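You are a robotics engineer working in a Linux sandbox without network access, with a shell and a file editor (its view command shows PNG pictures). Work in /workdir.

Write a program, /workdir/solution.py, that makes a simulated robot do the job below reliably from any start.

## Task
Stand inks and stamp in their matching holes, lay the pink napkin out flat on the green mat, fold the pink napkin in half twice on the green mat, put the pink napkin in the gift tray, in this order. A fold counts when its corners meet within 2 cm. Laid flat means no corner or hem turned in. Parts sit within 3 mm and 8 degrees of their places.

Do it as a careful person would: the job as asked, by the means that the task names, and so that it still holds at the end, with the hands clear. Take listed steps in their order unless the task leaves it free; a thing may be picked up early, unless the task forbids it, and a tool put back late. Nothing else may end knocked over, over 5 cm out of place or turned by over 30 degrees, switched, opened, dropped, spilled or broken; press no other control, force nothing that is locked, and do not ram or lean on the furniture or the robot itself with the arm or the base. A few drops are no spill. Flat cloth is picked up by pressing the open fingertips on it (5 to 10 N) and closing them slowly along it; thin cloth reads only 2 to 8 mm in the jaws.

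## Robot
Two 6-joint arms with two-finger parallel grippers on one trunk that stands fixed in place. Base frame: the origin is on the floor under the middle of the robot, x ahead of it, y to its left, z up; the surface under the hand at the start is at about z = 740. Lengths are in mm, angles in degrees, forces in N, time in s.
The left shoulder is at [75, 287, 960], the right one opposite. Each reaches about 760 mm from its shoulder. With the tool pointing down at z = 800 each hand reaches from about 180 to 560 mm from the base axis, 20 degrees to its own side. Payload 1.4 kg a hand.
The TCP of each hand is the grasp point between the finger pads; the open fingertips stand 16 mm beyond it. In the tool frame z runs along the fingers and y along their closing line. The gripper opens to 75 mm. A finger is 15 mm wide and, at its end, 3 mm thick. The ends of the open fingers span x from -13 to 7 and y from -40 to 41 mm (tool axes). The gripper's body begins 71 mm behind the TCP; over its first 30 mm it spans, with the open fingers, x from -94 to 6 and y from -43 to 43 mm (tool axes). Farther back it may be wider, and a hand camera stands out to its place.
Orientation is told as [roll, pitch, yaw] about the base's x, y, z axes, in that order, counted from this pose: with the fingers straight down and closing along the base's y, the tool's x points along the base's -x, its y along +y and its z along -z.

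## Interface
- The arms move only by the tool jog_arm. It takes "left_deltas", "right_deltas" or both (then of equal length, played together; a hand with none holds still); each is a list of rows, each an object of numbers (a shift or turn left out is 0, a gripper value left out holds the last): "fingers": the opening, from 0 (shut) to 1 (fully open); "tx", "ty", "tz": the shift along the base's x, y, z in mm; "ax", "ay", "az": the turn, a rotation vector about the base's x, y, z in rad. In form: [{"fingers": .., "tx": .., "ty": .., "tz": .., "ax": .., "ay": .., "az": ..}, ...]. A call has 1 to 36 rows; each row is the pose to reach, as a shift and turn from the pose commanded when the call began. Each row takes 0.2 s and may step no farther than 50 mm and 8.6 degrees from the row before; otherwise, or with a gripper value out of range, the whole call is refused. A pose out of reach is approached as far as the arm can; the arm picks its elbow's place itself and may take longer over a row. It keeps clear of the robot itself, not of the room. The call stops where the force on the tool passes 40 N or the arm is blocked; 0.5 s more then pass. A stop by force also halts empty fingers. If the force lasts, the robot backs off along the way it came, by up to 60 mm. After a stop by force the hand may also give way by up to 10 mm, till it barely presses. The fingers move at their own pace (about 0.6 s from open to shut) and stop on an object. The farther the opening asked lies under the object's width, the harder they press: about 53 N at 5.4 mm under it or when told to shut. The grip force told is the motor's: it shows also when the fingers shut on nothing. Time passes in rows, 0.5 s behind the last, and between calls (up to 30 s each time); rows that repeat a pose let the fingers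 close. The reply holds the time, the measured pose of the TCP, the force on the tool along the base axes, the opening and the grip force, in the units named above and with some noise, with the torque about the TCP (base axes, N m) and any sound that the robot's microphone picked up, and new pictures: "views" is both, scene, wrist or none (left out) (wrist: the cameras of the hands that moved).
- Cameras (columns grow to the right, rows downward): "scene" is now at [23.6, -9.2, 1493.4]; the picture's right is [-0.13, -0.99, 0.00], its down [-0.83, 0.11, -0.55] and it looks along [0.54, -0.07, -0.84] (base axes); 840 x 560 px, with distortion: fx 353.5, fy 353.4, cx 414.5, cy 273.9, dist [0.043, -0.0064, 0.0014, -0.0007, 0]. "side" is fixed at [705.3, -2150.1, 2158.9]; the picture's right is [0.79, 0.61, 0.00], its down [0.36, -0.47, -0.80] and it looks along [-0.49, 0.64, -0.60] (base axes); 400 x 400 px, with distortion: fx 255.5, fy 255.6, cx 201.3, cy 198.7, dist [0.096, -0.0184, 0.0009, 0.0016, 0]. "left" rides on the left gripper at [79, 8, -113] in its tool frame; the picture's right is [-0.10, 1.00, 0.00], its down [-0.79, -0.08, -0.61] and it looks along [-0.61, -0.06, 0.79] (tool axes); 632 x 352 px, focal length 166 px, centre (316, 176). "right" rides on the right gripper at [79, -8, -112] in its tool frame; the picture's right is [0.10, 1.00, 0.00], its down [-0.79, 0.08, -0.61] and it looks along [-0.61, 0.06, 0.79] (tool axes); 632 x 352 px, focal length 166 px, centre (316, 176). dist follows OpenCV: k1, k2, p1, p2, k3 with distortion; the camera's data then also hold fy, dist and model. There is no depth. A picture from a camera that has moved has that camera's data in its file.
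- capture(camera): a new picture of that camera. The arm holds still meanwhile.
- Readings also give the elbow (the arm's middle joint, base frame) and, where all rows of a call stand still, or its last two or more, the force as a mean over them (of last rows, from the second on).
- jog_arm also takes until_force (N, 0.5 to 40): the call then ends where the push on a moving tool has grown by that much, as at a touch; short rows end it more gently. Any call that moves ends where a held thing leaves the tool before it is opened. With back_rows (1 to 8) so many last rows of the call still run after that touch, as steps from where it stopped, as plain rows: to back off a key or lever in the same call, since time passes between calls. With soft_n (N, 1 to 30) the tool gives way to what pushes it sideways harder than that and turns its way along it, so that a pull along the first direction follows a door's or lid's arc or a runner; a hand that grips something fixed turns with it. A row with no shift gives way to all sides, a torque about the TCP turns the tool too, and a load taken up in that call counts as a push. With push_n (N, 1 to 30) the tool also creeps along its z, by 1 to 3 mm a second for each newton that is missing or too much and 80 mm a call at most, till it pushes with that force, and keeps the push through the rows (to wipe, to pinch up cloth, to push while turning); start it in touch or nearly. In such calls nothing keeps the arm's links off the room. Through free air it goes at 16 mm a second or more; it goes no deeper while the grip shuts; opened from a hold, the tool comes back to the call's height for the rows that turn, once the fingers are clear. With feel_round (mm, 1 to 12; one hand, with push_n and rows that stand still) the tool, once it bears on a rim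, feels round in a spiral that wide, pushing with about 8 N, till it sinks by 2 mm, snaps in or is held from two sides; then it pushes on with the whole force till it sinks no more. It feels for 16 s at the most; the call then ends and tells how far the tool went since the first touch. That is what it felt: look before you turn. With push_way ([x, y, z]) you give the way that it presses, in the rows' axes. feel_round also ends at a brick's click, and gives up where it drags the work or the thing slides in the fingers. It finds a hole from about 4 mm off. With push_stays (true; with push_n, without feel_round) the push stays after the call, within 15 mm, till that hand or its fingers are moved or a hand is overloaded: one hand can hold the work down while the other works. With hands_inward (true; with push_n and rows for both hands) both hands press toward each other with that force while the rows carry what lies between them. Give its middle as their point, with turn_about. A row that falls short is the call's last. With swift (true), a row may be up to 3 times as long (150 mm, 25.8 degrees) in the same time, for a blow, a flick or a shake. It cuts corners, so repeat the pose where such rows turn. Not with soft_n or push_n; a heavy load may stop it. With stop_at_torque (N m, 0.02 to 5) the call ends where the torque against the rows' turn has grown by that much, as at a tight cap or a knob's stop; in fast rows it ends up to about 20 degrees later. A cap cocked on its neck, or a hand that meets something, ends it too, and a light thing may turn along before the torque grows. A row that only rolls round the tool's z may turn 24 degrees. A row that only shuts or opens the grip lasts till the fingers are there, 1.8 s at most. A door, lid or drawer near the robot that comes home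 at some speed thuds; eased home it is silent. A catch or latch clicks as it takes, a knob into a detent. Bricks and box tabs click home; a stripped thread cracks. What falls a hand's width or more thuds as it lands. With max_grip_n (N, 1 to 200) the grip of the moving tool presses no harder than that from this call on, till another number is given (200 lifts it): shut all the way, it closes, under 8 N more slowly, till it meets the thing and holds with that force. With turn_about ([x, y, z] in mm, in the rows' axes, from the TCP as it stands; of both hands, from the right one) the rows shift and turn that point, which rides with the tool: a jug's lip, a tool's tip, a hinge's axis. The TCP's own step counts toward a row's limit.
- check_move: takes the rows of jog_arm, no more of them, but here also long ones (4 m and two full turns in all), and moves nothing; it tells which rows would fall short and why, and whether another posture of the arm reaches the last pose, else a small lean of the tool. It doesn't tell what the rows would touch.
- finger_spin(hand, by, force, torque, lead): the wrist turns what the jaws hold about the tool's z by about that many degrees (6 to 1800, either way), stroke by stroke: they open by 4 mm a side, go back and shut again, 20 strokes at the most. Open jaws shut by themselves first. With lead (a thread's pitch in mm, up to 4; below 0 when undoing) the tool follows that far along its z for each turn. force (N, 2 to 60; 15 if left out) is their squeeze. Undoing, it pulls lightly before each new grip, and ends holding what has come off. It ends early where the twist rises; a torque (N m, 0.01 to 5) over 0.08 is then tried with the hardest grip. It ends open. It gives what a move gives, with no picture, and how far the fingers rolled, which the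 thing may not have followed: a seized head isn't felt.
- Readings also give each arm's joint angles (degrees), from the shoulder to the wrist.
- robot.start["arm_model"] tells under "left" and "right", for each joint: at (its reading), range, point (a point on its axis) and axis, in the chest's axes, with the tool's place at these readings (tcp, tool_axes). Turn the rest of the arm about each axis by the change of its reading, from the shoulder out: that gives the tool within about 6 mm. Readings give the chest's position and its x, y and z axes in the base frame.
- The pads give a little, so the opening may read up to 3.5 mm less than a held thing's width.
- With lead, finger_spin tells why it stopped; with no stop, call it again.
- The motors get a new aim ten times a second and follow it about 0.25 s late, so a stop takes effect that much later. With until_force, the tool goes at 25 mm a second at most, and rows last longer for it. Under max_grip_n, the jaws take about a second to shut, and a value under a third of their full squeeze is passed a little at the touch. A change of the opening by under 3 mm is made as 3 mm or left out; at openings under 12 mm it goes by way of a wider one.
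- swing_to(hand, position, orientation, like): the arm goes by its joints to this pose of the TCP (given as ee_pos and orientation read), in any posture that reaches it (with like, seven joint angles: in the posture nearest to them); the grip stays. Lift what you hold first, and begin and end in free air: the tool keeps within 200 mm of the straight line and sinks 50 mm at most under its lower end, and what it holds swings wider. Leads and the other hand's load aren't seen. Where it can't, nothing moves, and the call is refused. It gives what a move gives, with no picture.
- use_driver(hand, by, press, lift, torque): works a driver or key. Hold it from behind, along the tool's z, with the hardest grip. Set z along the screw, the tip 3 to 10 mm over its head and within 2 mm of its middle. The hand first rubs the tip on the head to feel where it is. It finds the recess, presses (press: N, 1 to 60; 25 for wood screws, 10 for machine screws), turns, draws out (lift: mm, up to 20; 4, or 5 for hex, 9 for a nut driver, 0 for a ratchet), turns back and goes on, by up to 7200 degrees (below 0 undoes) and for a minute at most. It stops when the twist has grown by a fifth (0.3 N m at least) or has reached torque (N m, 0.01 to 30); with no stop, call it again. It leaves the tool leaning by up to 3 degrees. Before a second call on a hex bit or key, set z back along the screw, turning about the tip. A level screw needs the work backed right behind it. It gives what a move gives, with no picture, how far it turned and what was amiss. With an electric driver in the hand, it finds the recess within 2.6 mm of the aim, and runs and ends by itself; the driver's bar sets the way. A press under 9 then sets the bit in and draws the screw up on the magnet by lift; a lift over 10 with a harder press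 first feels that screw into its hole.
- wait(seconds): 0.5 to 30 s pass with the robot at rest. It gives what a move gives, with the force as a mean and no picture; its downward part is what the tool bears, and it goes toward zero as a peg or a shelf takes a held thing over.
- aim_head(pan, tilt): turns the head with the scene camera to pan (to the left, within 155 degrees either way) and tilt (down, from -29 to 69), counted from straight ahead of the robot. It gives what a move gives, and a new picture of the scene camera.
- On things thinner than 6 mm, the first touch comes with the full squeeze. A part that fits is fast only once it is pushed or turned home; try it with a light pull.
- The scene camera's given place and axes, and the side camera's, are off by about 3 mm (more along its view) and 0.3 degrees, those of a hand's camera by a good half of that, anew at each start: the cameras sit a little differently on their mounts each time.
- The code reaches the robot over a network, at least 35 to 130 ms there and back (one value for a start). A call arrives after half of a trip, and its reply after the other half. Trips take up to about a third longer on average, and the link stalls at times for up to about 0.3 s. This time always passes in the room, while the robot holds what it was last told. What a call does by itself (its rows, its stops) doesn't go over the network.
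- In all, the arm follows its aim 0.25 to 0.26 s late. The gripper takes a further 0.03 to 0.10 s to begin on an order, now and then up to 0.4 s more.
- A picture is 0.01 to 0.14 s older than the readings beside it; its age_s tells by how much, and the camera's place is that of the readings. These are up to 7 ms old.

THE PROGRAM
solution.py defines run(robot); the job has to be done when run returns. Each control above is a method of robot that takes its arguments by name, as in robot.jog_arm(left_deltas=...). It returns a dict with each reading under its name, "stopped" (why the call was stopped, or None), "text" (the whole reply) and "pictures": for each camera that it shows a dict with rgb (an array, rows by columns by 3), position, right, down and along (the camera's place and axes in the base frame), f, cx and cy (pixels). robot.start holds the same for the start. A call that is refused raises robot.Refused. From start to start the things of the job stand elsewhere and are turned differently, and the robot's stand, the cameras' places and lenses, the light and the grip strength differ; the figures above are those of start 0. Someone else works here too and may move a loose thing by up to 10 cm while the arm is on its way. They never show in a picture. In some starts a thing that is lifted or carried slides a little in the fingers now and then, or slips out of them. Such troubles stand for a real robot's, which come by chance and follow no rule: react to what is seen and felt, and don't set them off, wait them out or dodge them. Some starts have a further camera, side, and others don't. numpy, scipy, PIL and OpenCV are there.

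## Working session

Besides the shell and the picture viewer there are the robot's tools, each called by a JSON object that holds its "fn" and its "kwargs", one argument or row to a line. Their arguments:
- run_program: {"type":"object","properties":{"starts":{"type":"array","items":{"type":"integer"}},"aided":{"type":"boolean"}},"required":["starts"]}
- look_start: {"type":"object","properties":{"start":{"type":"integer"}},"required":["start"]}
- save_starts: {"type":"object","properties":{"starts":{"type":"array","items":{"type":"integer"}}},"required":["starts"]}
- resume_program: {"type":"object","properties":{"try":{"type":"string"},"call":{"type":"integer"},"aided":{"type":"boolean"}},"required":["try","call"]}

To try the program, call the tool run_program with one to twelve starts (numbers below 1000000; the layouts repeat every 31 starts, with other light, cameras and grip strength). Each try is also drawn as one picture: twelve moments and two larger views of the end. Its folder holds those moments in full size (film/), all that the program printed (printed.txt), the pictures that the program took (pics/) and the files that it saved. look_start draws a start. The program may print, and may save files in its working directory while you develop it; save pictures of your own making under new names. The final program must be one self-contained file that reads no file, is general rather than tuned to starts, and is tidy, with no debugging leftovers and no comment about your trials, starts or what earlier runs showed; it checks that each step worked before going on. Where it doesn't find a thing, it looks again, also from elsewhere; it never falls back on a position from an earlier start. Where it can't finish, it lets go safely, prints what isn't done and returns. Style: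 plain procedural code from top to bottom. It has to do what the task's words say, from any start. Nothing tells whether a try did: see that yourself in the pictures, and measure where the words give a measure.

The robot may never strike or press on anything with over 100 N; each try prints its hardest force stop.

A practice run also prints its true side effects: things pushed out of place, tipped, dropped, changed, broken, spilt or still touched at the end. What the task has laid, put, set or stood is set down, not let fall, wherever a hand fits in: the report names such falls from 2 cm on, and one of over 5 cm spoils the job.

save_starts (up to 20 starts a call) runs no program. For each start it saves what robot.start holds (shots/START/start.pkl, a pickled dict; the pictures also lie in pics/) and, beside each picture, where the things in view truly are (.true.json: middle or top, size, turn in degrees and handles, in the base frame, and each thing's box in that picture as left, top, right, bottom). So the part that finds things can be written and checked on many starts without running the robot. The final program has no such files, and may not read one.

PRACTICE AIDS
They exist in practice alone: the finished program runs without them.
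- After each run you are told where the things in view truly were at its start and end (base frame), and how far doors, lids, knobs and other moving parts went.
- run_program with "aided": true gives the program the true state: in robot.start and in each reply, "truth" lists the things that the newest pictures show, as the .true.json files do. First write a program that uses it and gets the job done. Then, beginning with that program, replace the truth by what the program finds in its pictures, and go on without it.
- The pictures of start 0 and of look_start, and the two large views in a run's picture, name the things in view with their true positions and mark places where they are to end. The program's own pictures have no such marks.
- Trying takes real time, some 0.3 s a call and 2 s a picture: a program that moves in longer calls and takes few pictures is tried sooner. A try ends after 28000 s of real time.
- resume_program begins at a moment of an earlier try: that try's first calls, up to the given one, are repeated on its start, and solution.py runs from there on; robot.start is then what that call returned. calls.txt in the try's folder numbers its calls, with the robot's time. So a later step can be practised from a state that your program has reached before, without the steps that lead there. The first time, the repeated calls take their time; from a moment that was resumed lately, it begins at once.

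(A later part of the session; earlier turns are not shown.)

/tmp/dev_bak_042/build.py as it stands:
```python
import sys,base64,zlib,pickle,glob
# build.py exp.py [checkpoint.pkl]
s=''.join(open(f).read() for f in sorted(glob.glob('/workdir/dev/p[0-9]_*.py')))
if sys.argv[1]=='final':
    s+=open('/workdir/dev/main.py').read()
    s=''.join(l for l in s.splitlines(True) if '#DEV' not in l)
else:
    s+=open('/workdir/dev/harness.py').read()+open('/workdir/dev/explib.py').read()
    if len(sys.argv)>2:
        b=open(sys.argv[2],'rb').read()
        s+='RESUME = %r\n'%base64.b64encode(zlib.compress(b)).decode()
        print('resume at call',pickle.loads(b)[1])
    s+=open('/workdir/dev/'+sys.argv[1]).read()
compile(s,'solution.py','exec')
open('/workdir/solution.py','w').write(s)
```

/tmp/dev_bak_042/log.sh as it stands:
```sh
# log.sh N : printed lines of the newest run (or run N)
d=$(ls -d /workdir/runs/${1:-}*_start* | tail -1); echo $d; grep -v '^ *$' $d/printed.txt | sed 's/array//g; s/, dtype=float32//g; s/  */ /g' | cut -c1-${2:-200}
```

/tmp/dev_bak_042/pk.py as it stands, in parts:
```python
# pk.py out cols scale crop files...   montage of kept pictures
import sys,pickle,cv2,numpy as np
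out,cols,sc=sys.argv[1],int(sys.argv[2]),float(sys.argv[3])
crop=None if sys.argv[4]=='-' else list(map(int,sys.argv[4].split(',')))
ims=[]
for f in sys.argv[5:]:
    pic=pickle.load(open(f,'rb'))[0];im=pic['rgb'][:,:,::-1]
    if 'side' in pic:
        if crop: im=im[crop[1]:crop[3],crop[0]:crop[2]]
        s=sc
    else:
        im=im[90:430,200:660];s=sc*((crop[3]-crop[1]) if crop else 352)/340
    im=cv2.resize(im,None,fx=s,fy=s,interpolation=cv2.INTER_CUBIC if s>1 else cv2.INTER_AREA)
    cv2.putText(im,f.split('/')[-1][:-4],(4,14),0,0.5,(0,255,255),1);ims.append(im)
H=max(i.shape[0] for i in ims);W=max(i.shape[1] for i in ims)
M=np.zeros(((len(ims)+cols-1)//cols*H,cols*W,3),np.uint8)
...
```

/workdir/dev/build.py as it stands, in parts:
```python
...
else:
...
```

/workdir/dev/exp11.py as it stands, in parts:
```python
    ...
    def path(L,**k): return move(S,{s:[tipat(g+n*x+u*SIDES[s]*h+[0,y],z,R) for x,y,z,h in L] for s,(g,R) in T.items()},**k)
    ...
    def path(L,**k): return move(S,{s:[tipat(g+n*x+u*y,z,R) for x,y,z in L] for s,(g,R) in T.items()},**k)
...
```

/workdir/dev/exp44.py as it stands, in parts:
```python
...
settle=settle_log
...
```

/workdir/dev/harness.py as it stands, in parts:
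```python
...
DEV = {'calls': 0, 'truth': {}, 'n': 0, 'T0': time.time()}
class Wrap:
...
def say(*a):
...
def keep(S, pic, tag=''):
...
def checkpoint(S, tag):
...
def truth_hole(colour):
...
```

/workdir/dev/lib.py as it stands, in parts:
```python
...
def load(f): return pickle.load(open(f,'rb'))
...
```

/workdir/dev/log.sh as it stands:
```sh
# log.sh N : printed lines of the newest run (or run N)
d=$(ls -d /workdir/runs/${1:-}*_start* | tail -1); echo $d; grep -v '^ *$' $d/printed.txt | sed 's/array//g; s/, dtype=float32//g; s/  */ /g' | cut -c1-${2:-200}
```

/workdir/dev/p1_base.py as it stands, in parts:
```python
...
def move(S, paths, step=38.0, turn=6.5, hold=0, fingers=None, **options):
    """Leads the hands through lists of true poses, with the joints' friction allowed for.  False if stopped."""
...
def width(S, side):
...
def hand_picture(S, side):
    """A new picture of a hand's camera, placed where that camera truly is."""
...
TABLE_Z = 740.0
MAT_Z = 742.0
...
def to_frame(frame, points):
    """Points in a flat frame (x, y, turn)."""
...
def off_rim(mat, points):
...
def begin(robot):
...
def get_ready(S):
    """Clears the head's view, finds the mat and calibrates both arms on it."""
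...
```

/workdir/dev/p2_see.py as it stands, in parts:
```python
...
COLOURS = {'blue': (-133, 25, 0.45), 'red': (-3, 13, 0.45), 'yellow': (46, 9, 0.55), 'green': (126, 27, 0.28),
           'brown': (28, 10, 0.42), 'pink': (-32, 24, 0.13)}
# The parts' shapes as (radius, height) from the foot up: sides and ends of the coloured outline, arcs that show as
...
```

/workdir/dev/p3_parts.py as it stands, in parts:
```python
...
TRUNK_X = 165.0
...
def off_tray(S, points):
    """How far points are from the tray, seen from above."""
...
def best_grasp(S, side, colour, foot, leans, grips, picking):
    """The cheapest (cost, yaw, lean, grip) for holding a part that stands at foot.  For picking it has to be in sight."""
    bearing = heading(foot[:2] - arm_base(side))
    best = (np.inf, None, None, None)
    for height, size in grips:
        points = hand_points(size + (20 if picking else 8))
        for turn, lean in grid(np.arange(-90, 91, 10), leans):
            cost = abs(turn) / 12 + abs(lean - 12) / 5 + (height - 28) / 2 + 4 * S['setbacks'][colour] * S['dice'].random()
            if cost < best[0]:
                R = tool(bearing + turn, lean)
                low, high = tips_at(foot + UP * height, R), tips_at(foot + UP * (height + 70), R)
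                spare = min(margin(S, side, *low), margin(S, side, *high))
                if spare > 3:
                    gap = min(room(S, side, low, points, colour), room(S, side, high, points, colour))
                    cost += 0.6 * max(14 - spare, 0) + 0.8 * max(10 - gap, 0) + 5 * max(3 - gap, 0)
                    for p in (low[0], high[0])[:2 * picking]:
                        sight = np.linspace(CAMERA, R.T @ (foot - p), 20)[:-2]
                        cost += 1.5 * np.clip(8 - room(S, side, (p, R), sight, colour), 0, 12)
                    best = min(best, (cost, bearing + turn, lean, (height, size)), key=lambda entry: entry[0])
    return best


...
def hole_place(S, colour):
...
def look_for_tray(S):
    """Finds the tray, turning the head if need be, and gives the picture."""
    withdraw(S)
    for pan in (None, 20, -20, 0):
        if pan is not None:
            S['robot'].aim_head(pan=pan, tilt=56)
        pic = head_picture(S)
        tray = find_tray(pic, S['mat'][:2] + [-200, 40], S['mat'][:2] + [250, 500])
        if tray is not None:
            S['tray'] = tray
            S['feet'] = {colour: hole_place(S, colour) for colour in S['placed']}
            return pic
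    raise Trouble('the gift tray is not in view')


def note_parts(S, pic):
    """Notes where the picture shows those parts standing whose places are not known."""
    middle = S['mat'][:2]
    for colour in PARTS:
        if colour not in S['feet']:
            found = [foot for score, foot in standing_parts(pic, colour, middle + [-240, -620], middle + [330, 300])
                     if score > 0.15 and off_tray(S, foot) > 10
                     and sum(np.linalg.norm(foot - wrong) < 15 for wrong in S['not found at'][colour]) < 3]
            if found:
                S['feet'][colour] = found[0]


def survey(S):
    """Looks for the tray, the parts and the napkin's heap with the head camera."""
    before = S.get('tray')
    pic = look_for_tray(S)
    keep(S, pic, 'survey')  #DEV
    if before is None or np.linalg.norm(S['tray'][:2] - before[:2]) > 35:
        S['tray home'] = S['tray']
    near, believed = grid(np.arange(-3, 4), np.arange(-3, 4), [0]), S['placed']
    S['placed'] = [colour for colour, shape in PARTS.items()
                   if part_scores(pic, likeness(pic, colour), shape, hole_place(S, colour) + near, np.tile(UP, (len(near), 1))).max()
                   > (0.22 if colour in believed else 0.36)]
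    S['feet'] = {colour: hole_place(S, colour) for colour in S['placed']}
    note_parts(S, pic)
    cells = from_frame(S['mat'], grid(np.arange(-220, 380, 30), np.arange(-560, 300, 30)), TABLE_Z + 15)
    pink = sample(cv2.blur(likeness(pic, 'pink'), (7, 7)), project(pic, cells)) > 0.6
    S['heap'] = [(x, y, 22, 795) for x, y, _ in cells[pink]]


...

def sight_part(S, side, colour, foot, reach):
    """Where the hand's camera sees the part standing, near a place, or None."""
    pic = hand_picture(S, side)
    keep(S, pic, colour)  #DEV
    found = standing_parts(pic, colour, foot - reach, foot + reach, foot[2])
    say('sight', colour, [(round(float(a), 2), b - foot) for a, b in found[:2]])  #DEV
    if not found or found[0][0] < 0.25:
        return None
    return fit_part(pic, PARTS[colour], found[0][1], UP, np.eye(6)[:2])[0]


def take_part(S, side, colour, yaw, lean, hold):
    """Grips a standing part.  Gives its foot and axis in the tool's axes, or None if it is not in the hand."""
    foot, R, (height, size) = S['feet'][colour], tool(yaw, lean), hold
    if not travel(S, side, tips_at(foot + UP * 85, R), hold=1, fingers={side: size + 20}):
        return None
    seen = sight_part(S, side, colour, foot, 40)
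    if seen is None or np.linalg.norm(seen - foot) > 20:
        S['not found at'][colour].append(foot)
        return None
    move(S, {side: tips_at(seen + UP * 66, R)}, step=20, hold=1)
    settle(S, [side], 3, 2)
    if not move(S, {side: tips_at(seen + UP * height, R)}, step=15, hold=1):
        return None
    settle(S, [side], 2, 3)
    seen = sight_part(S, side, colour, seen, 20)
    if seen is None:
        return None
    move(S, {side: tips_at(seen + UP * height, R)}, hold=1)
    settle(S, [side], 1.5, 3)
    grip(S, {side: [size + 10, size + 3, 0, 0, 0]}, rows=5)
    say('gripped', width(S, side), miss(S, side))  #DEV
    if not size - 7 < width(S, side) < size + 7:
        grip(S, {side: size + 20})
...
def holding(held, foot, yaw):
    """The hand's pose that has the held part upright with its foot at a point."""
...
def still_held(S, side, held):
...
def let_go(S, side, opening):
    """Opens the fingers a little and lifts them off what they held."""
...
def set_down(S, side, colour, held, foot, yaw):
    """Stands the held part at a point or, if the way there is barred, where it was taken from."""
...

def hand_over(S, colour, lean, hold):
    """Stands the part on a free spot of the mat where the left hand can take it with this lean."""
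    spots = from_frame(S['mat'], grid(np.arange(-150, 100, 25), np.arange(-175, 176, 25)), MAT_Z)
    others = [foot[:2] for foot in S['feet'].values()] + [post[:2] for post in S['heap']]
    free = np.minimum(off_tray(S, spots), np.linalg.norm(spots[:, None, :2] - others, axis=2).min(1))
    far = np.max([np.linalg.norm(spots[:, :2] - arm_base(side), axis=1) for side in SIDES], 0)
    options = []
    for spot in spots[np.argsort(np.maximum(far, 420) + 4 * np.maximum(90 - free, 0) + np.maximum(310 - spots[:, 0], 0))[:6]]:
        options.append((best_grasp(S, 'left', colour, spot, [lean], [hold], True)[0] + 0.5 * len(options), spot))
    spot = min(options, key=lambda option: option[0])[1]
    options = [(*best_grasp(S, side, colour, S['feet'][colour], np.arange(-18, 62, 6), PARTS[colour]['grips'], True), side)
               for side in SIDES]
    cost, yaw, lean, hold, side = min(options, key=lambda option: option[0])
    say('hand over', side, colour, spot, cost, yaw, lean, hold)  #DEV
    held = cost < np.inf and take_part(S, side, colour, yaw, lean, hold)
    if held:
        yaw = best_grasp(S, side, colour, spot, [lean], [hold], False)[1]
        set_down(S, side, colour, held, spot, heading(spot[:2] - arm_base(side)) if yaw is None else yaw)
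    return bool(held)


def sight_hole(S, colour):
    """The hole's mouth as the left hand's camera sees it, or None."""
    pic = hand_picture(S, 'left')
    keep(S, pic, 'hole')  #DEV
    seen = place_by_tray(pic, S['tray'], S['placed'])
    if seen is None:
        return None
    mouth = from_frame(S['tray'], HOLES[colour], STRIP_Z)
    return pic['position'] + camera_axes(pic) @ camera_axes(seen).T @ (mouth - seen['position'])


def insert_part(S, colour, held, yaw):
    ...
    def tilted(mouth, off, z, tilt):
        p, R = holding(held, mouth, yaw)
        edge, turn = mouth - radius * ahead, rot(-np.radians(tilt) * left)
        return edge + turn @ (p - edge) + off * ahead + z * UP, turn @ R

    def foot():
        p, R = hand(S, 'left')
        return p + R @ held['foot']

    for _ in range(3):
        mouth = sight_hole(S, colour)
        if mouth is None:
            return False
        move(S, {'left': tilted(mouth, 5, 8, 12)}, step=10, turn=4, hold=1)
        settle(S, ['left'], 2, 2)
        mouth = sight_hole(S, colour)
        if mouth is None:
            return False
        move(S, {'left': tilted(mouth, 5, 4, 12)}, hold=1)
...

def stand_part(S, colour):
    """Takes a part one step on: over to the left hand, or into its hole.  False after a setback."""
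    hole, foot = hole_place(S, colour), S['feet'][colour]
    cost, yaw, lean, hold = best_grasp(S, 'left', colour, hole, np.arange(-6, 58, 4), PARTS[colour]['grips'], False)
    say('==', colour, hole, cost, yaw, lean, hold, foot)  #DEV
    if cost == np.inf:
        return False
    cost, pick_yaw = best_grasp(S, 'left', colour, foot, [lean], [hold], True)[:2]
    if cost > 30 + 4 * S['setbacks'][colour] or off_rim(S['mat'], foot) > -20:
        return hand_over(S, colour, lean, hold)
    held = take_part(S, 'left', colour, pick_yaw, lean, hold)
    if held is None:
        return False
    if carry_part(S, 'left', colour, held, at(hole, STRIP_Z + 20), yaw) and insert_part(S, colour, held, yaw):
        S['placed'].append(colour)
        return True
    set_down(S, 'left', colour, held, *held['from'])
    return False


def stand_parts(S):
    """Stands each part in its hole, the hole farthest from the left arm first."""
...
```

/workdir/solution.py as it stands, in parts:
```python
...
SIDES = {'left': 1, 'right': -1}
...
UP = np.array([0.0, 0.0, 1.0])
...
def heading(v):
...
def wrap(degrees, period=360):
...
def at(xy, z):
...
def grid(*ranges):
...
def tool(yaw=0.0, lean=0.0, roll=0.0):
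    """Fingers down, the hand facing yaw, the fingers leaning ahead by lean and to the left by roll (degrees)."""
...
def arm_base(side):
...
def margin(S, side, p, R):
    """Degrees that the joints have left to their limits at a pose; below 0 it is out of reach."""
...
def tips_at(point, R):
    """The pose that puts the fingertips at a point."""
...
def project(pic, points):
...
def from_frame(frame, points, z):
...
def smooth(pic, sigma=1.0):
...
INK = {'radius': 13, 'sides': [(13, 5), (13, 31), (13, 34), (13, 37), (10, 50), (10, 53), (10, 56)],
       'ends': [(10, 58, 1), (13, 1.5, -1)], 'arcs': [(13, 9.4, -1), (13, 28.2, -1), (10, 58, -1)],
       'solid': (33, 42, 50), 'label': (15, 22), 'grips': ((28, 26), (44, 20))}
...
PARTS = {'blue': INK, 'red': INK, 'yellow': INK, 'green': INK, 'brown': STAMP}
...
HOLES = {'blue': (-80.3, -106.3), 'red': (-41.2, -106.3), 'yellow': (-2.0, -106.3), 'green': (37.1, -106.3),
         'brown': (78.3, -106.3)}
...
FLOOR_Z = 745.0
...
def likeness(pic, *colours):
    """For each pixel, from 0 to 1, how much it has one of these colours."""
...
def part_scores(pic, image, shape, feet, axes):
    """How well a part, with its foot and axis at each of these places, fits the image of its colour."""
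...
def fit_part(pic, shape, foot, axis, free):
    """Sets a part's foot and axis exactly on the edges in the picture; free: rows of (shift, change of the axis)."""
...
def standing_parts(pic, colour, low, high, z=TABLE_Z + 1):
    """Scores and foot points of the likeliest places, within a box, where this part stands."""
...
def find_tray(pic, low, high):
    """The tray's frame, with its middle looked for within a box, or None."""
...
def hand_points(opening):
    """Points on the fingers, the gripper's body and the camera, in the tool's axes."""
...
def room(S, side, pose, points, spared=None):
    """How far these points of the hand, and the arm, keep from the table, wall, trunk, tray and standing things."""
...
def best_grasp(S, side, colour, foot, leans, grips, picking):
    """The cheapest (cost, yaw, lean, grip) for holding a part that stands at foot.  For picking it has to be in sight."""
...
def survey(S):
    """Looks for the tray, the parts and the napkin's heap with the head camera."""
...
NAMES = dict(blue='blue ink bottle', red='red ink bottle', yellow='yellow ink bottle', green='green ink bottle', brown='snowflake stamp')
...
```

View /workdir/v.png

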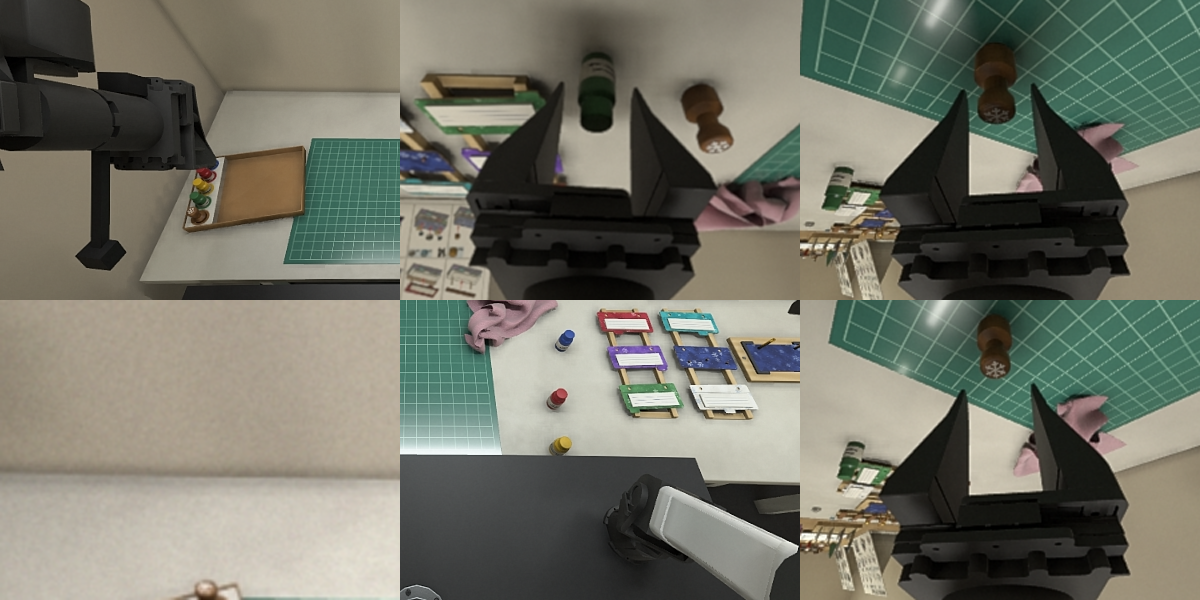

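```bash
cd /workdir; python3 dev/build.py dev; cat > dev/t22.py <<'E'
import sys,pickle,glob,collections;sys.path.insert(0,'/workdir')
from solution import *
H=collections.defaultdict(list)
for f in sorted(glob.glob('runs/053_start*/p*.pkl')):
    tag=f.split('_')[-1][:-4]
    if tag not in PARTS: continue
    pic,T,hands,w,mat=pickle.load(open(f,'rb'))
    if NAMES[tag] not in T: continue
    foot=at(np.array(T[NAMES[tag]]['centre'][:2])+mat[:2]-T['green mat_top']['top'][:2],741)
    if np.linalg.norm(foot-pic['position'])>260: continue
    found=standing_parts(pic,tag,foot-20,foot+20,741)
    ff=fit_part(pic,PARTS[tag],foot,UP,np.eye(6)[:2])[0]
    hsv=cv2.cvtColor(np.float32(smooth(pic,0.7)/pic['white']),cv2.COLOR_RGB2HSV)
    px=project(pic,ff+UP*np.array(PARTS[tag]['solid'])[:,None]);v=np.array([hsv[int(y),int(x)] for x,y in px])
    sc=found[0][0] if found else 0
    H[tag].append((sc,*np.r_[wrap(v[:,0]).min(),wrap(v[:,0]).max(),v[:,1].min()*100,v[:,2].min()*100]))
    if sc<0.3: print(f[9:],round(sc,2),(found[0][1]-foot)[:2] if found else '',(ff-foot)[:2],wrap(v[:,0]),v[:,1]*100,v[:,2]*100)
for k,v in H.items(): print(k,len(v),np.percentile(np.array(v)*[100,1,1,1,1],[0,10,50,90,100],axis=0).T.round().tolist())
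print('head, in holes')
for s in (0,1,5,8,12,17,18,19):
    f=sorted(glob.glob('runs/053_start%d/p*survey.pkl'%s))[-1];pic,T,hands,w,mat=pickle.load(open(f,'rb'))
    tray=find_tray(pic,mat[:2]+[-200,40],mat[:2]+[250,500]);near=grid(np.arange(-3,4),np.arange(-3,4),[0])
    print(s,[round(float(part_scores(pic,likeness(pic,c),PARTS[c],from_frame(tray,HOLES[c],FLOOR_Z)+near,np.tile(UP,(49,1))).max()),2) for c in PARTS])
E
python3 dev/t22.py
```

```text
start0/p269_left_brown.pkl 0.29 [1.  2.9] [0.8 0. ] [33.5 28.5 39.8] [66.1 49.6 62.1] [33.1 35.9 13.3]
start1/p048_left_brown.pkl 0.26 [ 4.5 -5.7] [ 1.2 -3. ] [29.5 39.7 33.8] [55.3 61.7 66. ] [25.5 14.1 20. ]
start1/p056_left_brown.pkl 0.28 [ 3.  -6.2] [ 2.  -4.5] [28.8 32.4 38.8] [50.8 86.2 60.8] [22.8 12.3 16.6]
start17/p060_left_brown.pkl 0.28 [ 3.8 -5.3] [ 2.2 -2.2] [27.  33.6 35.9] [45.4 61.9 58.8] [33.5 21.8 24. ]
start18/p031_right_brown.pkl 0.18 [-6.8 -6.4] [-0.5  0.2] [26.2 20.4 24.7] [22.3 15.1 12.4] [53.1 57.  53.9]
start18/p035_right_brown.pkl 0.21 [-3.7 -0.6] [-1.  1.] [25.9 19.9 20.8] [27.7 13.2 12.4] [42.5 48.7 47.2]
start5/p215_right_green.pkl 0.2 [-2.9 -0.2] [-2.8 -1.2] [115.9 122.4 116.7] [51.  43.8 45.9] [14.3 23.7 17.9]
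start5/p226_right_green.pkl 0.19 [-2.9 -0.7] [-2.8 -1.5] [118.7 119.3 115.3] [52.7 43.2 48.2] [14.8 21.5 15.4]
start5/p236_right_green.pkl 0.19 [-9.8  4.2] [-3.  -0.2] [116.  123.9 113.9] [49.4 40.9 46.6] [16.3 25.2 15.7]
start5/p259_left_brown.pkl 0.27 [ 2.8 -4.4] [ 2.  -2.5] [28.6 33.4 36.8] [51.  71.7 62.9] [28.8 18.6 21.4]
start5/p267_left_brown.pkl 0.24 [ 5.2 -8.7] [ 2.8 -4.5] [28.1 32.2 39.4] [52.4 61.7 68.1] [28.9 19.6 17.1]
start5/p271_left_brown.pkl 0.26 [ 2.4 -5.4] [ 1.8 -3.2] [28.4 34.7 37.6] [50.2 75.7 60.4] [33.4 17.5 22.4]
start5/p278_left_brown.pkl 0.18 [ 3.8 -5.4] [ 2.5 -4.5] [30.4 32.2 36.6] [52.  60.  65.8] [33.2 23.2 19.6]
start5/p289_left_brown.pkl 0.19 [ 1.5 -1.2] [ 2.8 -3.8] [29.1 35.6 37.5] [48.1 69.3 63.8] [29.2 20.9 21.3]
start5/p318_right_green.pkl 0.22 [-2.7  0.3] [-3.2 -0.8] [119.3 122.8 118. ] [53.2 41.7 44.4] [13.1 22.6 17.6]
start5/p329_right_green.pkl 0.22 [-2.9 -0.6] [-2.8 -1.5] [114.9 122.9 112.9] [54.5 43.1 47.9] [15.3 25.5 17.9]
start5/p401_left_brown.pkl 0.23 [ 12.8 -17.6] [ 2.8 -3.8] [31.6 28.9 37.1] [56.2 48.9 71.1] [30.3 25.8 16. ]
start5/p405_left_brown.pkl 0.27 [ 7.6 -2.4] [ 2.2 -2.5] [28.9 28.9 36.5] [47.4 51.  65. ] [44.1 39.6 30.6]
blue 38 [[35.0, 49.0, 67.0, 81.0, 85.0], [-140.0, -140.0, -136.0, -134.0, -134.0], [-137.0, -135.0, -134.0, -132.0, -132.0], [31.0, 52.0, 59.0, 66.0, 72.0], [19.0, 23.0, 34.0, 48.0, 64.0]]
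red 32 [[38.0, 44.0, 59.0, 74.0, 88.0], [-18.0, -5.0, -3.0, -1.0, -0.0], [-7.0, -3.0, -1.0, 1.0, 3.0], [25.0, 54.0, 61.0, 69.0, 75.0], [15.0, 23.0, 36.0, 49.0, 78.0]]
yellow 29 [[40.0, 52.0, 66.0, 79.0, 87.0], [42.0, 44.0, 45.0, 47.0, 48.0], [44.0, 45.0, 47.0, 50.0, 52.0], [64.0, 68.0, 72.0, 79.0, 84.0], [19.0, 36.0, 48.0, 66.0, 78.0]]
green 42 [[19.0, 23.0, 56.0, 75.0, 88.0], [113.0, 116.0, 124.0, 130.0, 135.0], [119.0, 123.0, 130.0, 134.0, 138.0], [30.0, 33.0, 39.0, 44.0, 51.0], [6.0, 14.0, 24.0, 34.0, 45.0]]
brown 48 [[18.0, 24.0, 43.0, 59.0, 72.0], [20.0, 25.0, 27.0, 30.0, 32.0], [26.0, 28.0, 32.0, 38.0, 40.0], [12.0, 41.0, 49.0, 53.0, 61.0], [12.0, 16.0, 22.0, 34.0, 53.0]]
head, in holes
0 [0.58, 0.57, 0.46, 0.56, 0.49]
1 [0.51, 0.55, 0.51, 0.52, 0.41]
5 [0.0, 0.47, 0.55, 0.64, 0.49]
8 [0.5, 0.61, 0.59, 0.58, 0.04]
12 [0.55, 0.56, 0.52, 0.56, 0.49]
17 [0.53, 0.57, 0.07, 0.59, 0.45]
18 [0.5, 0.52, 0.42, 0.51, 0.38]
19 [0.46, 0.63, 0.63, 0.63, 0.15]
```

```bash
cd /workdir; cat > dev/t23.py <<'E'
import sys,pickle,glob;sys.path.insert(0,'/workdir')
from solution import *
S=pickle.load(open('runs/053_start17/ck_ready.pkl','rb'))[0]
S.update(tray=np.array([400,400,0.]),feet={},heap=[],setbacks=dict.fromkeys(PARTS,0))
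for foot in ([195,-264,741.],[190,-300,741.],[200,-220,741.],[215,-300,741]):
  foot=np.array(foot)
  print(foot,[ (s,np.round(best_grasp(S,s,'yellow',foot,np.arange(-18,62,6),INK['grips'],True)[:3],0) if best_grasp(S,s,'yellow',foot,np.arange(-18,62,6),INK['grips'],True)[0]<1e9 else None) for s in SIDES])
foot=np.array([195,-264,741.]);b=heading(foot[:2]-arm_base('right'))
for lean in (-30,-18,-6,6,18):
    row=[]
    for turn in range(-100,101,25):
        R=tool(b+turn,lean);lo,hi=tips_at(foot+UP*28,R),tips_at(foot+UP*98,R)
        row.append('%3.0f/%3.0f/%3.0f'%(margin(S,'right',*lo),margin(S,'right',*hi),min(room(S,'right',lo,hand_points(46)),room(S,'right',hi,hand_points(46)))))
    print(lean,' '.join(row))
import json
P=[]
for f in sorted(glob.glob('shots/*/pics/*scene.true.json'))+sorted(glob.glob('shots/*/*scene.true.json')):
    T=json.load(open(f));T=T if isinstance(T,list) else T.get('things',T)
    for t in T:
        if t['name'] in NAMES.values(): P.append(t['centre'][:2])
P=np.array(P);print(len(P),sorted(P.round().astype(int).tolist())[:10])
E
python3 dev/t23.py; ls shots | tr '\n' ' '
```

```text
[ 195. -264.  741.] [('left', array([  18., -137.,   54.])), ('right', array([ 30., -45., -18.]))]
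[ 190. -300.  741.] [('left', array([  27., -138.,   60.])), ('right', array([ 85., -60., -18.]))]
[ 200. -220.  741.] [('left', array([  15., -145.,   48.])), ('right', array([ 10., -20., -18.]))]
[ 215 -300  741] [('left', array([  12., -116.,   42.])), ('right', array([ 12., -50., -18.]))]
-30  18/ 22/-24  30/ 27/ -8  38/ 22/  6  33/ 18/  5  31/ 17/ 12  33/ 18/  5  38/ 22/ -9  30/ 28/-31  18/ 22/-51
-18  13/ 20/-23  22/ 28/-11  29/ 28/ -6  34/ 26/-23  36/ 25/-19  34/ 26/-23  29/ 29/-13  22/ 28/-27  12/ 19/-38
-6   9/ 19/-19  15/ 24/-16  20/ 28/ -9  23/ 30/-45  24/ 31/-46  23/ 30/-45  20/ 28/-17  15/ 23/-23   9/ 18/-31
6   9/ 19/-18  10/ 20/-18  12/ 21/-11  13/ 22/-57  13/ 22/-74  13/ 22/-57  12/ 21/-18  10/ 20/-18   9/ 19/-26
18   5/  5/-22   8/ 18/-22   5/ 16/-20   2/ 14/-57   2/ 13/-79   3/ 14/-57   5/ 16/-22   8/ 18/-22   7/  7/-19
100 [[198, -262], [219, -226], [221, -224], [221, -222], [221, -220], [227, -267], [239, -354], [241, -376], [247, -486], [251, -456]]
0 1 10 11 12 13 14 15 16 17 18 19 2 3 4 5 6 7 8 9 
```

```bash
cd /workdir; python3 - <<'E'
import re
p='dev/p3_parts.py';s=open(p).read()
def rep(a,b,cnt=1):
    global s
    assert s.count(a)>=1,a
    s=s.replace(a,b,cnt)
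rep("""            cost = abs(turn) / 12 + abs(lean - 12) / 5 + (height - 28) / 2 + 4 * S['setbacks'][colour] * S['dice'].random()
""","""            cost = abs(turn) / 12 + abs(lean - 12) / 5 + (height - 28) / 2 + 4 * S['setbacks'][colour] * S['dice'].random()
            cost += 4 * max(-SIDES[side] * bearing - 62, 0)
""")
rep("""def survey(S):
    \"\"\"Looks for the tray, the parts and the napkin's heap with the head camera.\"\"\"
""","""def seated(S, pic, colour):
    \"\"\"How well a picture fits the part standing in its hole.\"\"\"
    near = hole_place(S, colour) + grid(np.arange(-6, 7), np.arange(-6, 7), [0])
    return part_scores(pic, likeness(pic, colour), PARTS[colour], near, np.tile(UP, (len(near), 1))).max()


def survey(S):
    \"\"\"Looks for the tray, the parts and the napkin's heap with the head camera.\"\"\"
""")
a=s.index("    near, believed = grid(np.arange(-3, 4)");b=s.index("    S['feet'] = {colour: hole_place(S, colour) for colour in S['placed']}\n    note_parts")
s=s[:a]+"""    S['placed'] = [colour for colour in PARTS if seated(S, pic, colour) > (0.22 if colour in S['placed'] else 0.4)
                   or colour in S['placed'] and not sightings(S, pic, colour, 0.4)]
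"""+s[b:]
a=s.index("def note_parts");b=s.index("def seated")
s=s[:a]+'''def sightings(S, pic, colour, least):
    """The places beside the tray where a picture shows this part standing, the likeliest first."""
    return [foot for score, foot in standing_parts(pic, colour, S['mat'][:2] + [-260, -620], S['mat'][:2] + [330, 300])
            if score > least and off_tray(S, foot) > 10
            and sum(np.linalg.norm(foot - wrong) < 15 for wrong in S['not found at'][colour]) < 3]


def note_parts(S, pic):
    """Notes where the picture shows those parts standing whose places are not known."""
    for colour in PARTS:
        if colour not in S['feet'] and (found := sightings(S, pic, colour, 0.15)):
            S['feet'][colour] = found[0]


'''+s[b:]
rep("def sight_part(S, side, colour, foot, reach):","def sight_part(S, side, colour, foot, reach, least):")
rep("found[0][0] < 0.25:","found[0][0] < least:")
rep("sight_part(S, side, colour, foot, 40)","sight_part(S, side, colour, foot, 40, 0.24)")
rep("sight_part(S, side, colour, seen, 20)","sight_part(S, side, colour, seen, 9, 0.13)")
a=s.index("def hand_over");b=s.index("def sight_hole")
s=s[:a]+'''def elbow_room(S, colour, spots):
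    """How far spots on the table are from the tray, the napkin and the other parts."""
    others = [foot[:2] for name, foot in S['feet'].items() if name != colour] + [post[:2] for post in S['heap']]
    return np.min([off_tray(S, spots)] + [np.linalg.norm(spots[:, :2] - other, axis=1) for other in others], 0)


def hand_over(S, colour, lean, hold):
    """Stands the part on a free spot of the mat where the left hand can take it with this lean, or else nearer to there."""
    foot = S['feet'][colour]
    spots = from_frame(S['mat'], grid(np.arange(-150, 100, 25), np.arange(-175, 176, 25)), MAT_Z)
    far = np.max([np.linalg.norm(spots[:, :2] - arm_base(side), axis=1) for side in SIDES], 0)
    costs = np.maximum(far, 420) + 4 * np.maximum(90 - elbow_room(S, None, spots), 0) + np.maximum(310 - spots[:, 0], 0)
    options = []
    for spot in spots[np.argsort(costs)[:6]]:
        options.append((best_grasp(S, 'left', colour, spot, [lean], [hold], True)[0] + 0.5 * len(options), spot))
    spot = min(options, key=lambda option: option[0])[1]
    options = [(*best_grasp(S, side, colour, foot, np.arange(-36, 62, 6), PARTS[colour]['grips'], True), side) for side in SIDES]
    cost, yaw, lean, hold, side = min(options, key=lambda option: option[0])
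    say('hand over', side, colour, spot, cost, yaw, lean, hold)  #DEV
    held = cost < np.inf and take_part(S, side, colour, yaw, lean, hold)
    if not held:
        return False
    spots = spot + grid(np.arange(-150, 51, 25), np.arange(-350, 1, 25), [0])
    spots = spots[(elbow_room(S, colour, spots) > 50) & (np.abs(off_rim(S['mat'], spots)) > 20) & (spots[:, 0] > TRUNK_X + 75)]
    for spot in sorted(spots, key=lambda other: np.linalg.norm(other - spot)):
        cost, yaw = best_grasp(S, side, colour, spot, [lean], [hold], False)[:2]
        if cost < 30:
            set_down(S, side, colour, held, at(spot, MAT_Z if off_rim(S['mat'], spot) < 0 else TABLE_Z), yaw)
            return True
    set_down(S, side, colour, held, *held['from'])
    return False


'''+s[b:]
a=s.index("    for _ in range(3):\n        mouth = sight_hole");b=s.index("def stand_part(")
s=s[:a]+'''    for pull in (1.5, 2.5, 3.5):
        mouth = sight_hole(S, colour)
        if mouth is None:
            return False
        move(S, {'left': tilted(mouth, 5, 8, 12)}, step=10, turn=4, hold=1)
        settle(S, ['left'], 2, 2)
        mouth = sight_hole(S, colour)
        if mouth is None:
            return False
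        move(S, {'left': tilted(mouth, 5, 4, 12)}, hold=1)
        settle(S, ['left'], 1.5, 3)
        fr = np.r_[mouth[:2], np.radians(yaw)]  #DEV
        say('above', to_frame(fr, foot()), (foot() - mouth)[2].round(1), 'true', truth_hole(colour))  #DEV
        move(S, {'left': tilted(mouth, 3, -2, 12)}, step=4, hold=1)
        for count, (z, tilt) in enumerate(((-4, 12), (-8, 12), (-11, 10), (-14, 8), (-17, 5), (-20, 3))):
            if foot()[2] > mouth[2] - 12:
                move(S, {'left': tilted(mouth, -3 - pull * min(count, 4), z, tilt)}, step=4, turn=0.8, hold=1)
                say((z, tilt), to_frame(fr, foot()), (foot() - mouth)[2].round(1), S['reply']['left_force'])  #DEV
        for row in ((-3, -21, 3), (-1, -27, 0)):
            move(S, {'left': tilted(mouth, *row)}, step=4, turn=0.8, hold=1)
            say(row, to_frame(fr, foot()), (foot() - mouth)[2].round(1), S['reply']['left_force'])  #DEV
        if foot()[2] < mouth[2] - 13 and still_held(S, 'left', held):
            let_go(S, 'left', held['width'] + 10)
            pic = hand_picture(S, 'left')
            keep(S, pic, 'in' + colour); say('seated', colour, seated(S, pic, colour), truth_hole(colour))  #DEV
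            return seated(S, pic, colour) > 0.05
        move(S, {'left': holding(held, mouth + UP * 15, yaw)}, step=8, hold=1)
    return False


'''+s[b:]
rep("""    set_down(S, 'left', colour, held, *held['from'])
    return False


def stand_parts""","""    if width(S, 'left') < held['width'] + 5:
        set_down(S, 'left', colour, held, *held['from'])
    return False


def stand_parts""")
open(p,'w').write(s)
p='dev/p2_see.py';s=open(p).read()
rep("'brown': (28, 10, 0.42)","'brown': (29, 12, 0.42)")
open(p,'w').write(s)
E
cat > dev/exp45.py <<'E'
def run(robot):
    robot=Wrap(robot);S=begin(robot)
    try:
        get_ready(S);checkpoint(S,'ready');stand_parts(S);checkpoint(S,'parts')
        say('END',[(c,truth_hole(c)) for c in PARTS],S['tray']-S['tray home'])
    except Exception: print(traceback.format_exc())
    print(' \n'*1100)
E
python3 dev/build.py exp45.py; python3 dev/t22.py | tail -22 | cut -c1-150; python3 dev/t23.py | head -4
```

```text
start18/p031_right_brown.pkl 0.17 [-6.7 -6.1] [-0.5  0.2] [26.2 20.4 24.7] [22.3 15.1 12.4] [53.1 57.  53.9]
start18/p035_right_brown.pkl 0.2 [-3.4 -0.5] [-1.  1.] [25.9 19.9 20.8] [27.7 13.2 12.4] [42.5 48.7 47.2]
start5/p215_right_green.pkl 0.2 [-2.9 -0.2] [-2.8 -1.2] [115.9 122.4 116.7] [51.  43.8 45.9] [14.3 23.7 17.9]
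start5/p226_right_green.pkl 0.19 [-2.9 -0.7] [-2.8 -1.5] [118.7 119.3 115.3] [52.7 43.2 48.2] [14.8 21.5 15.4]
start5/p236_right_green.pkl 0.19 [-9.8  4.2] [-3.  -0.2] [116.  123.9 113.9] [49.4 40.9 46.6] [16.3 25.2 15.7]
start5/p318_right_green.pkl 0.22 [-2.7  0.3] [-3.2 -0.8] [119.3 122.8 118. ] [53.2 41.7 44.4] [13.1 22.6 17.6]
start5/p329_right_green.pkl 0.22 [-2.9 -0.6] [-2.8 -1.5] [114.9 122.9 112.9] [54.5 43.1 47.9] [15.3 25.5 17.9]
blue 38 [[35.0, 49.0, 67.0, 81.0, 85.0], [-140.0, -140.0, -136.0, -134.0, -134.0], [-137.0, -135.0, -134.0, -132.0, -132.0], [31.0, 52.0, 59.0, 66.0, 
red 32 [[38.0, 44.0, 59.0, 74.0, 88.0], [-18.0, -5.0, -3.0, -1.0, -0.0], [-7.0, -3.0, -1.0, 1.0, 3.0], [25.0, 54.0, 61.0, 69.0, 75.0], [15.0, 23.0, 36
yellow 29 [[40.0, 52.0, 66.0, 79.0, 87.0], [42.0, 44.0, 45.0, 47.0, 48.0], [44.0, 45.0, 47.0, 50.0, 52.0], [64.0, 68.0, 72.0, 79.0, 84.0], [19.0, 36.0
green 42 [[19.0, 23.0, 56.0, 75.0, 88.0], [113.0, 116.0, 124.0, 130.0, 135.0], [119.0, 123.0, 130.0, 134.0, 138.0], [30.0, 33.0, 39.0, 44.0, 51.0], [6
brown 48 [[17.0, 37.0, 50.0, 62.0, 70.0], [20.0, 25.0, 27.0, 30.0, 32.0], [26.0, 28.0, 32.0, 38.0, 40.0], [12.0, 41.0, 49.0, 53.0, 61.0], [12.0, 16.0,
head, in holes
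0 [0.58, 0.57, 0.46, 0.56, 0.48]
1 [0.51, 0.55, 0.51, 0.52, 0.41]
5 [0.0, 0.47, 0.55, 0.64, 0.52]
8 [0.5, 0.61, 0.59, 0.58, 0.04]
12 [0.55, 0.57, 0.52, 0.56, 0.48]
17 [0.53, 0.57, 0.07, 0.59, 0.47]
18 [0.5, 0.52, 0.42, 0.51, 0.38]
19 [0.46, 0.63, 0.63, 0.63, 0.17]
[ 195. -264.  741.] [('left', array([  76., -137.,   54.])), ('right', array([ 30., -45., -18.]))]
[ 190. -300.  741.] [('left', array([  90., -138.,   60.])), ('right', array([ 85., -60., -18.]))]
[ 200. -220.  741.] [('left', array([  67., -145.,   48.])), ('right', array([ 10., -20., -18.]))]
[ 215 -300  741] [('left', array([  66., -116.,   42.])), ('right', array([ 12., -50., -18.]))]
```

```bash
cd /workdir; for r in 060 063 065; do sh dev/log.sh $r 230 | grep -v 'settle\|checkpoint\|  *$' | cut -d']' -f2- ; done
```

```text
/workdir/runs/060_start2
 fold again [412.6 -72.2 -1.6] [420. 20. -1.7] 56.454247
 pinch [('left', ([356.1, -71.4, -0.9, 3. ]))] [([-0.7, 0.8, 12.7])] [([-0.5, 1. ])] [2.6]
 left pinched [[5, 5, -6, -8], [-27, -26, -33, -35]] [2, 1, 2, 9] [2.6, 25.7]
 rolled [[12, 11, -7, -8], [-41, -40, -33, -35]] [2, 1, 2, 9] [2.6, 25.7]
 pinch [('right', ([469. , -73.1, -0.9, 3. ]))] [([-7.5, -0.6, 8.7])] [([-7. , -0.7])] [3.1]
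 right pinched [[25, 24, -25, -29], [-27, -26, -18, -18]] [2, 1, 2, 9] [2.6, 3.1]
 up [[153, 155, -149, -142], [-5, -5, -10, -11]] [19, 16, 17, 21] [2.6, 3.1]
 hang [[230, 232, 239, 246], [79, 79, 75, 71]] [8, 6, 7, 13] [ 2 9 8 18 10 17] [2.6, 3.1] [[230, -54], [232, 56]]
 (110, 98) [[169, 177, 185, 183], [78, 76, 72, 69]] [1, 1, 1, 6] [ 8 6 8 17 16 10] [2.6, 3.1] [[109, -57], [113, 54]]
 (35, 30) [[149, 154, 163, 160], [78, 77, 71, 67]] [2, 3, 2, 9] [ 5 8 9 17 15 13] [2.6, 3.1] [[32, -57], [37, 54]]
 (0, 14) [[121, 126, 134, 131], [82, 81, 74, 70]] [1, 3, 2, 9] [ 5 8 10 18 14 13] [2.6, 3.1] [[-1, -55], [5, 55]]
 open [[121, 126, 134, 131], [82, 81, 74, 70]] [2, 3, 2, 9] [ 5 8 10 17 14 13] [21.6, 18.0] [[-2, -56], [3, 56]]
 wiped [[121, 126, 134, 131], [82, 81, 74, 70]] [2, 3, 2, 9] [ 5 8 10 17 14 13] [21.6, 18.0] [[-2, -56], [-48, 59]]
 JUDGE fold2 [ 4 8 10 17 14 14] rect [159 165] area 158 sides [167 156 153 158] [[121, 125, 134, 131], [82, 81, 74, 70]] [2 3 2 9]
/workdir/runs/063_start2
 pinch [('left', ([358.1, -71.4, -0.9, 3. ]))] [([ 0.4, 0.8, 12.2])] [([0.2, 0.9])] [2.2]
 left pinched [[3, 1, -5, -7], [-16, -13, -17, -18]] [2, 1, 2, 8] [2.2, 25.7]
 pulled [[14, 13, -17, -19], [-19, -17, -26, -28]] [2, 1, 2, 8] [2.2, 25.7]
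 pulled [[23, 23, -24, -25], [-27, -24, -35, -36]] [2, 1, 2, 8] [2.2, 25.7]
 rolled [[28, 28, -24, -26], [-43, -40, -42, -44]] [2, 1, 2, 8] [1.8, 25.7]
 down [[28, 28, -24, -26], [-43, -40, -42, -44]] [2, 1, 2, 8] [1.8, 59.6]
 right pinched [[28, 28, -25, -26], [-43, -40, -42, -43]] [2, 1, 2, 8] [1.8, 2.9]
 hanging [[214.0, 213.0, 216.0, 230.0], [75.0, 72.0, 67.0, 64.0]] [5. 1. 1. 7.] [1.8, 2.9]
 laid [[117, 125, 131, 133], [89, 87, 81, 77]] [1, 2, 3, 7] [ 8 5 9 20 16 13] [1.8, 2.9] [[0, -57], [5, 56]]
 JUDGE fold2 [ 8 4 8 17 16 10] rect [160 165] area 159 sides [167 158 153 159] [[117, 125, 131, 130], [89, 87, 81, 78]] [1 3 3 7]
/workdir/runs/065_start2
 pressed [-0.4 0.2]
 seeded [[-12, -4, 5, 11], [-7, -3, -4, -8]] [1, 1, 2, 8] [25.5, 10.8]
 left seed [[-12, -4, 5, 11], [-7, -3, -4, -8]] [1, 1, 2, 8] [25.5, 30.4]
 pinch [('left', ([358.1, -71.4, -0.9, 3. ]))] [([ 1.8, -3.8, 11.8])] [([0.9, 0.3])] [1.8]
 pinched [[-18, -6, 5, 15], [5, 8, 18, 14]] [1, 1, 2, 8] [1.8, 30.4]
 pulled [[-35, -22, 22, 34], [16, 18, 23, 23]] [1, 1, 2, 9] [1.8, 30.4]
 rolled [[-37, -24, 25, 37], [26, 29, 27, 27]] [1, 1, 2, 8] [1.8, 30.4]
 down [[-37, -24, 25, 37], [26, 29, 27, 27]] [1, 1, 2, 8] [1.8, 56.3]
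 taken [[-44, -29, 27, 40], [23, 27, 27, 26]] [1, 1, 2, 8] [1.8, 2.6]
 hanging [[295.0, 293.0, 242.0, 232.0], [-76.0, -77.0, -106.0, -95.0]] [56. 38. 35. 47.] [1.8, 2.9]
 JUDGE fold2 [13 29 2 14 14 28] rect [158 168] area 158 sides [165 158 158 152] [[92, 105, 107, 77], [-107, -109, -107, -105]] [2 1 1 1]
```

```bash
cd /workdir; ls runs/06[1-5]_start2/*right*.pkl | tr '\n' ' '; python3 dev/pk.py v.png 3 0.62 - runs/063_start2/*right_down.pkl runs/063_start2/*right_g.pkl runs/064_start2/*right_fin.pkl runs/065_start2/*right_fin.pkl runs/062_start2/*right_g.pkl runs/061_start2/*right_g.pkl; sh dev/log.sh 064 200 | grep -E 'pinch|ridge|taken|hanging|JUDGE fold2'
```

```text
runs/062_start2/p436_right_above.pkl runs/062_start2/p441_right_down.pkl runs/062_start2/p443_right_g.pkl runs/062_start2/p448_right_laid.pkl runs/063_start2/p436_right_above.pkl runs/063_start2/p441_right_down.pkl runs/063_start2/p443_right_g.pkl runs/063_start2/p448_right_laid.pkl runs/064_start2/p438_right_fin.pkl runs/065_start2/p431_right_seed.pkl runs/065_start2/p450_right_fin.pkl [429 693s r40] pinch [('left', ([358.1, -71.4, -0.9, 3. ]))] [([-3.4, 3.7, 11.8])] [([-3. , 0.6])] [2.0]
[432 698s r58] ridge [[-17.0, -16.0, 23.0, 23.0], [46.0, 44.0, 37.0, 38.0]]
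[439 710s r92] taken [[-17.0, -16.0, 42.0, 47.0], [46.0, 44.0, 30.0, 28.0]] 2.9
[443 723s r146] hanging [[270.0, 270.0, 248.0, 228.0], [-64.0, -66.0, -88.0, -85.0]] [18. 10. 38. 42.] [2.0, 2.9]
[449 735s r185] JUDGE fold2 [ 4 22 40 53 36 57] rect [164 177] area 160 sides [164 172 155 158] [[127, 132, 94, 74], [-90, -90, -105, -95]] [2 1 1 0]Traceback (most recent call last):
  File "/workdir/dev/pk.py", line 7, in <module>
    pic=pickle.load(open(f,'rb'))[0];im=pic['rgb'][:,:,::-1]
                    ~~~~^^^^^^^^
FileNotFoundError: [Errno 2] No such file or directory: 'runs/061_start2/*right_g.pkl'
```

View /workdir/v.png

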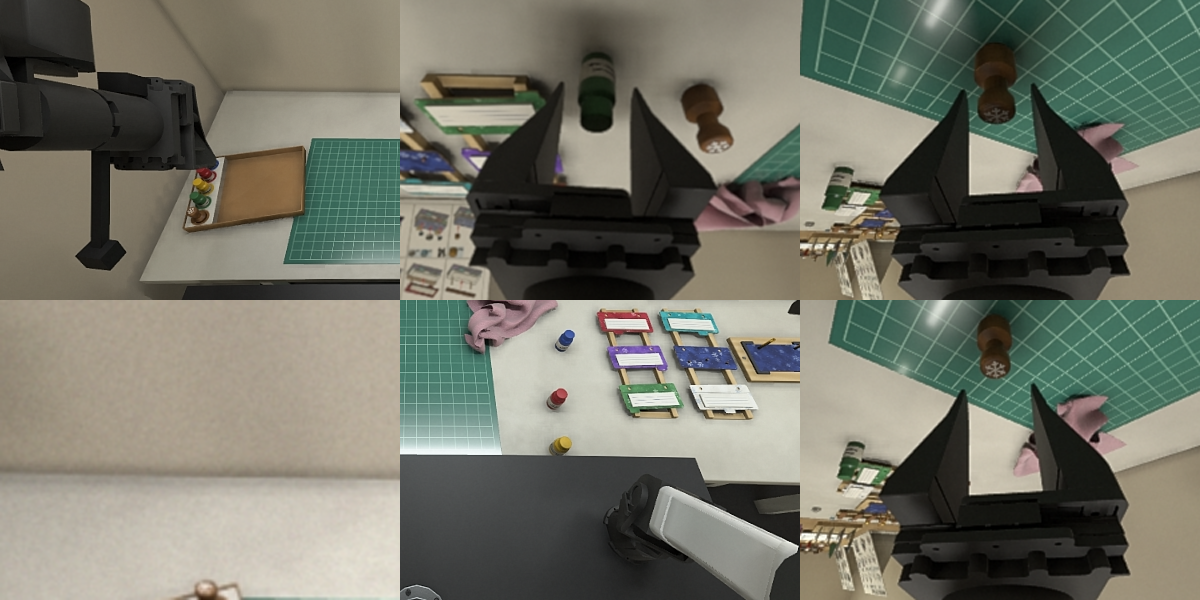

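```bash
cd /workdir; python3 dev/pk.py v.png 2 0.8 - runs/063_start2/*right_down.pkl runs/063_start2/*right_g.pkl runs/064_start2/*right_fin.pkl runs/062_start2/*right_g.pkl
```

```text
(no output)
```

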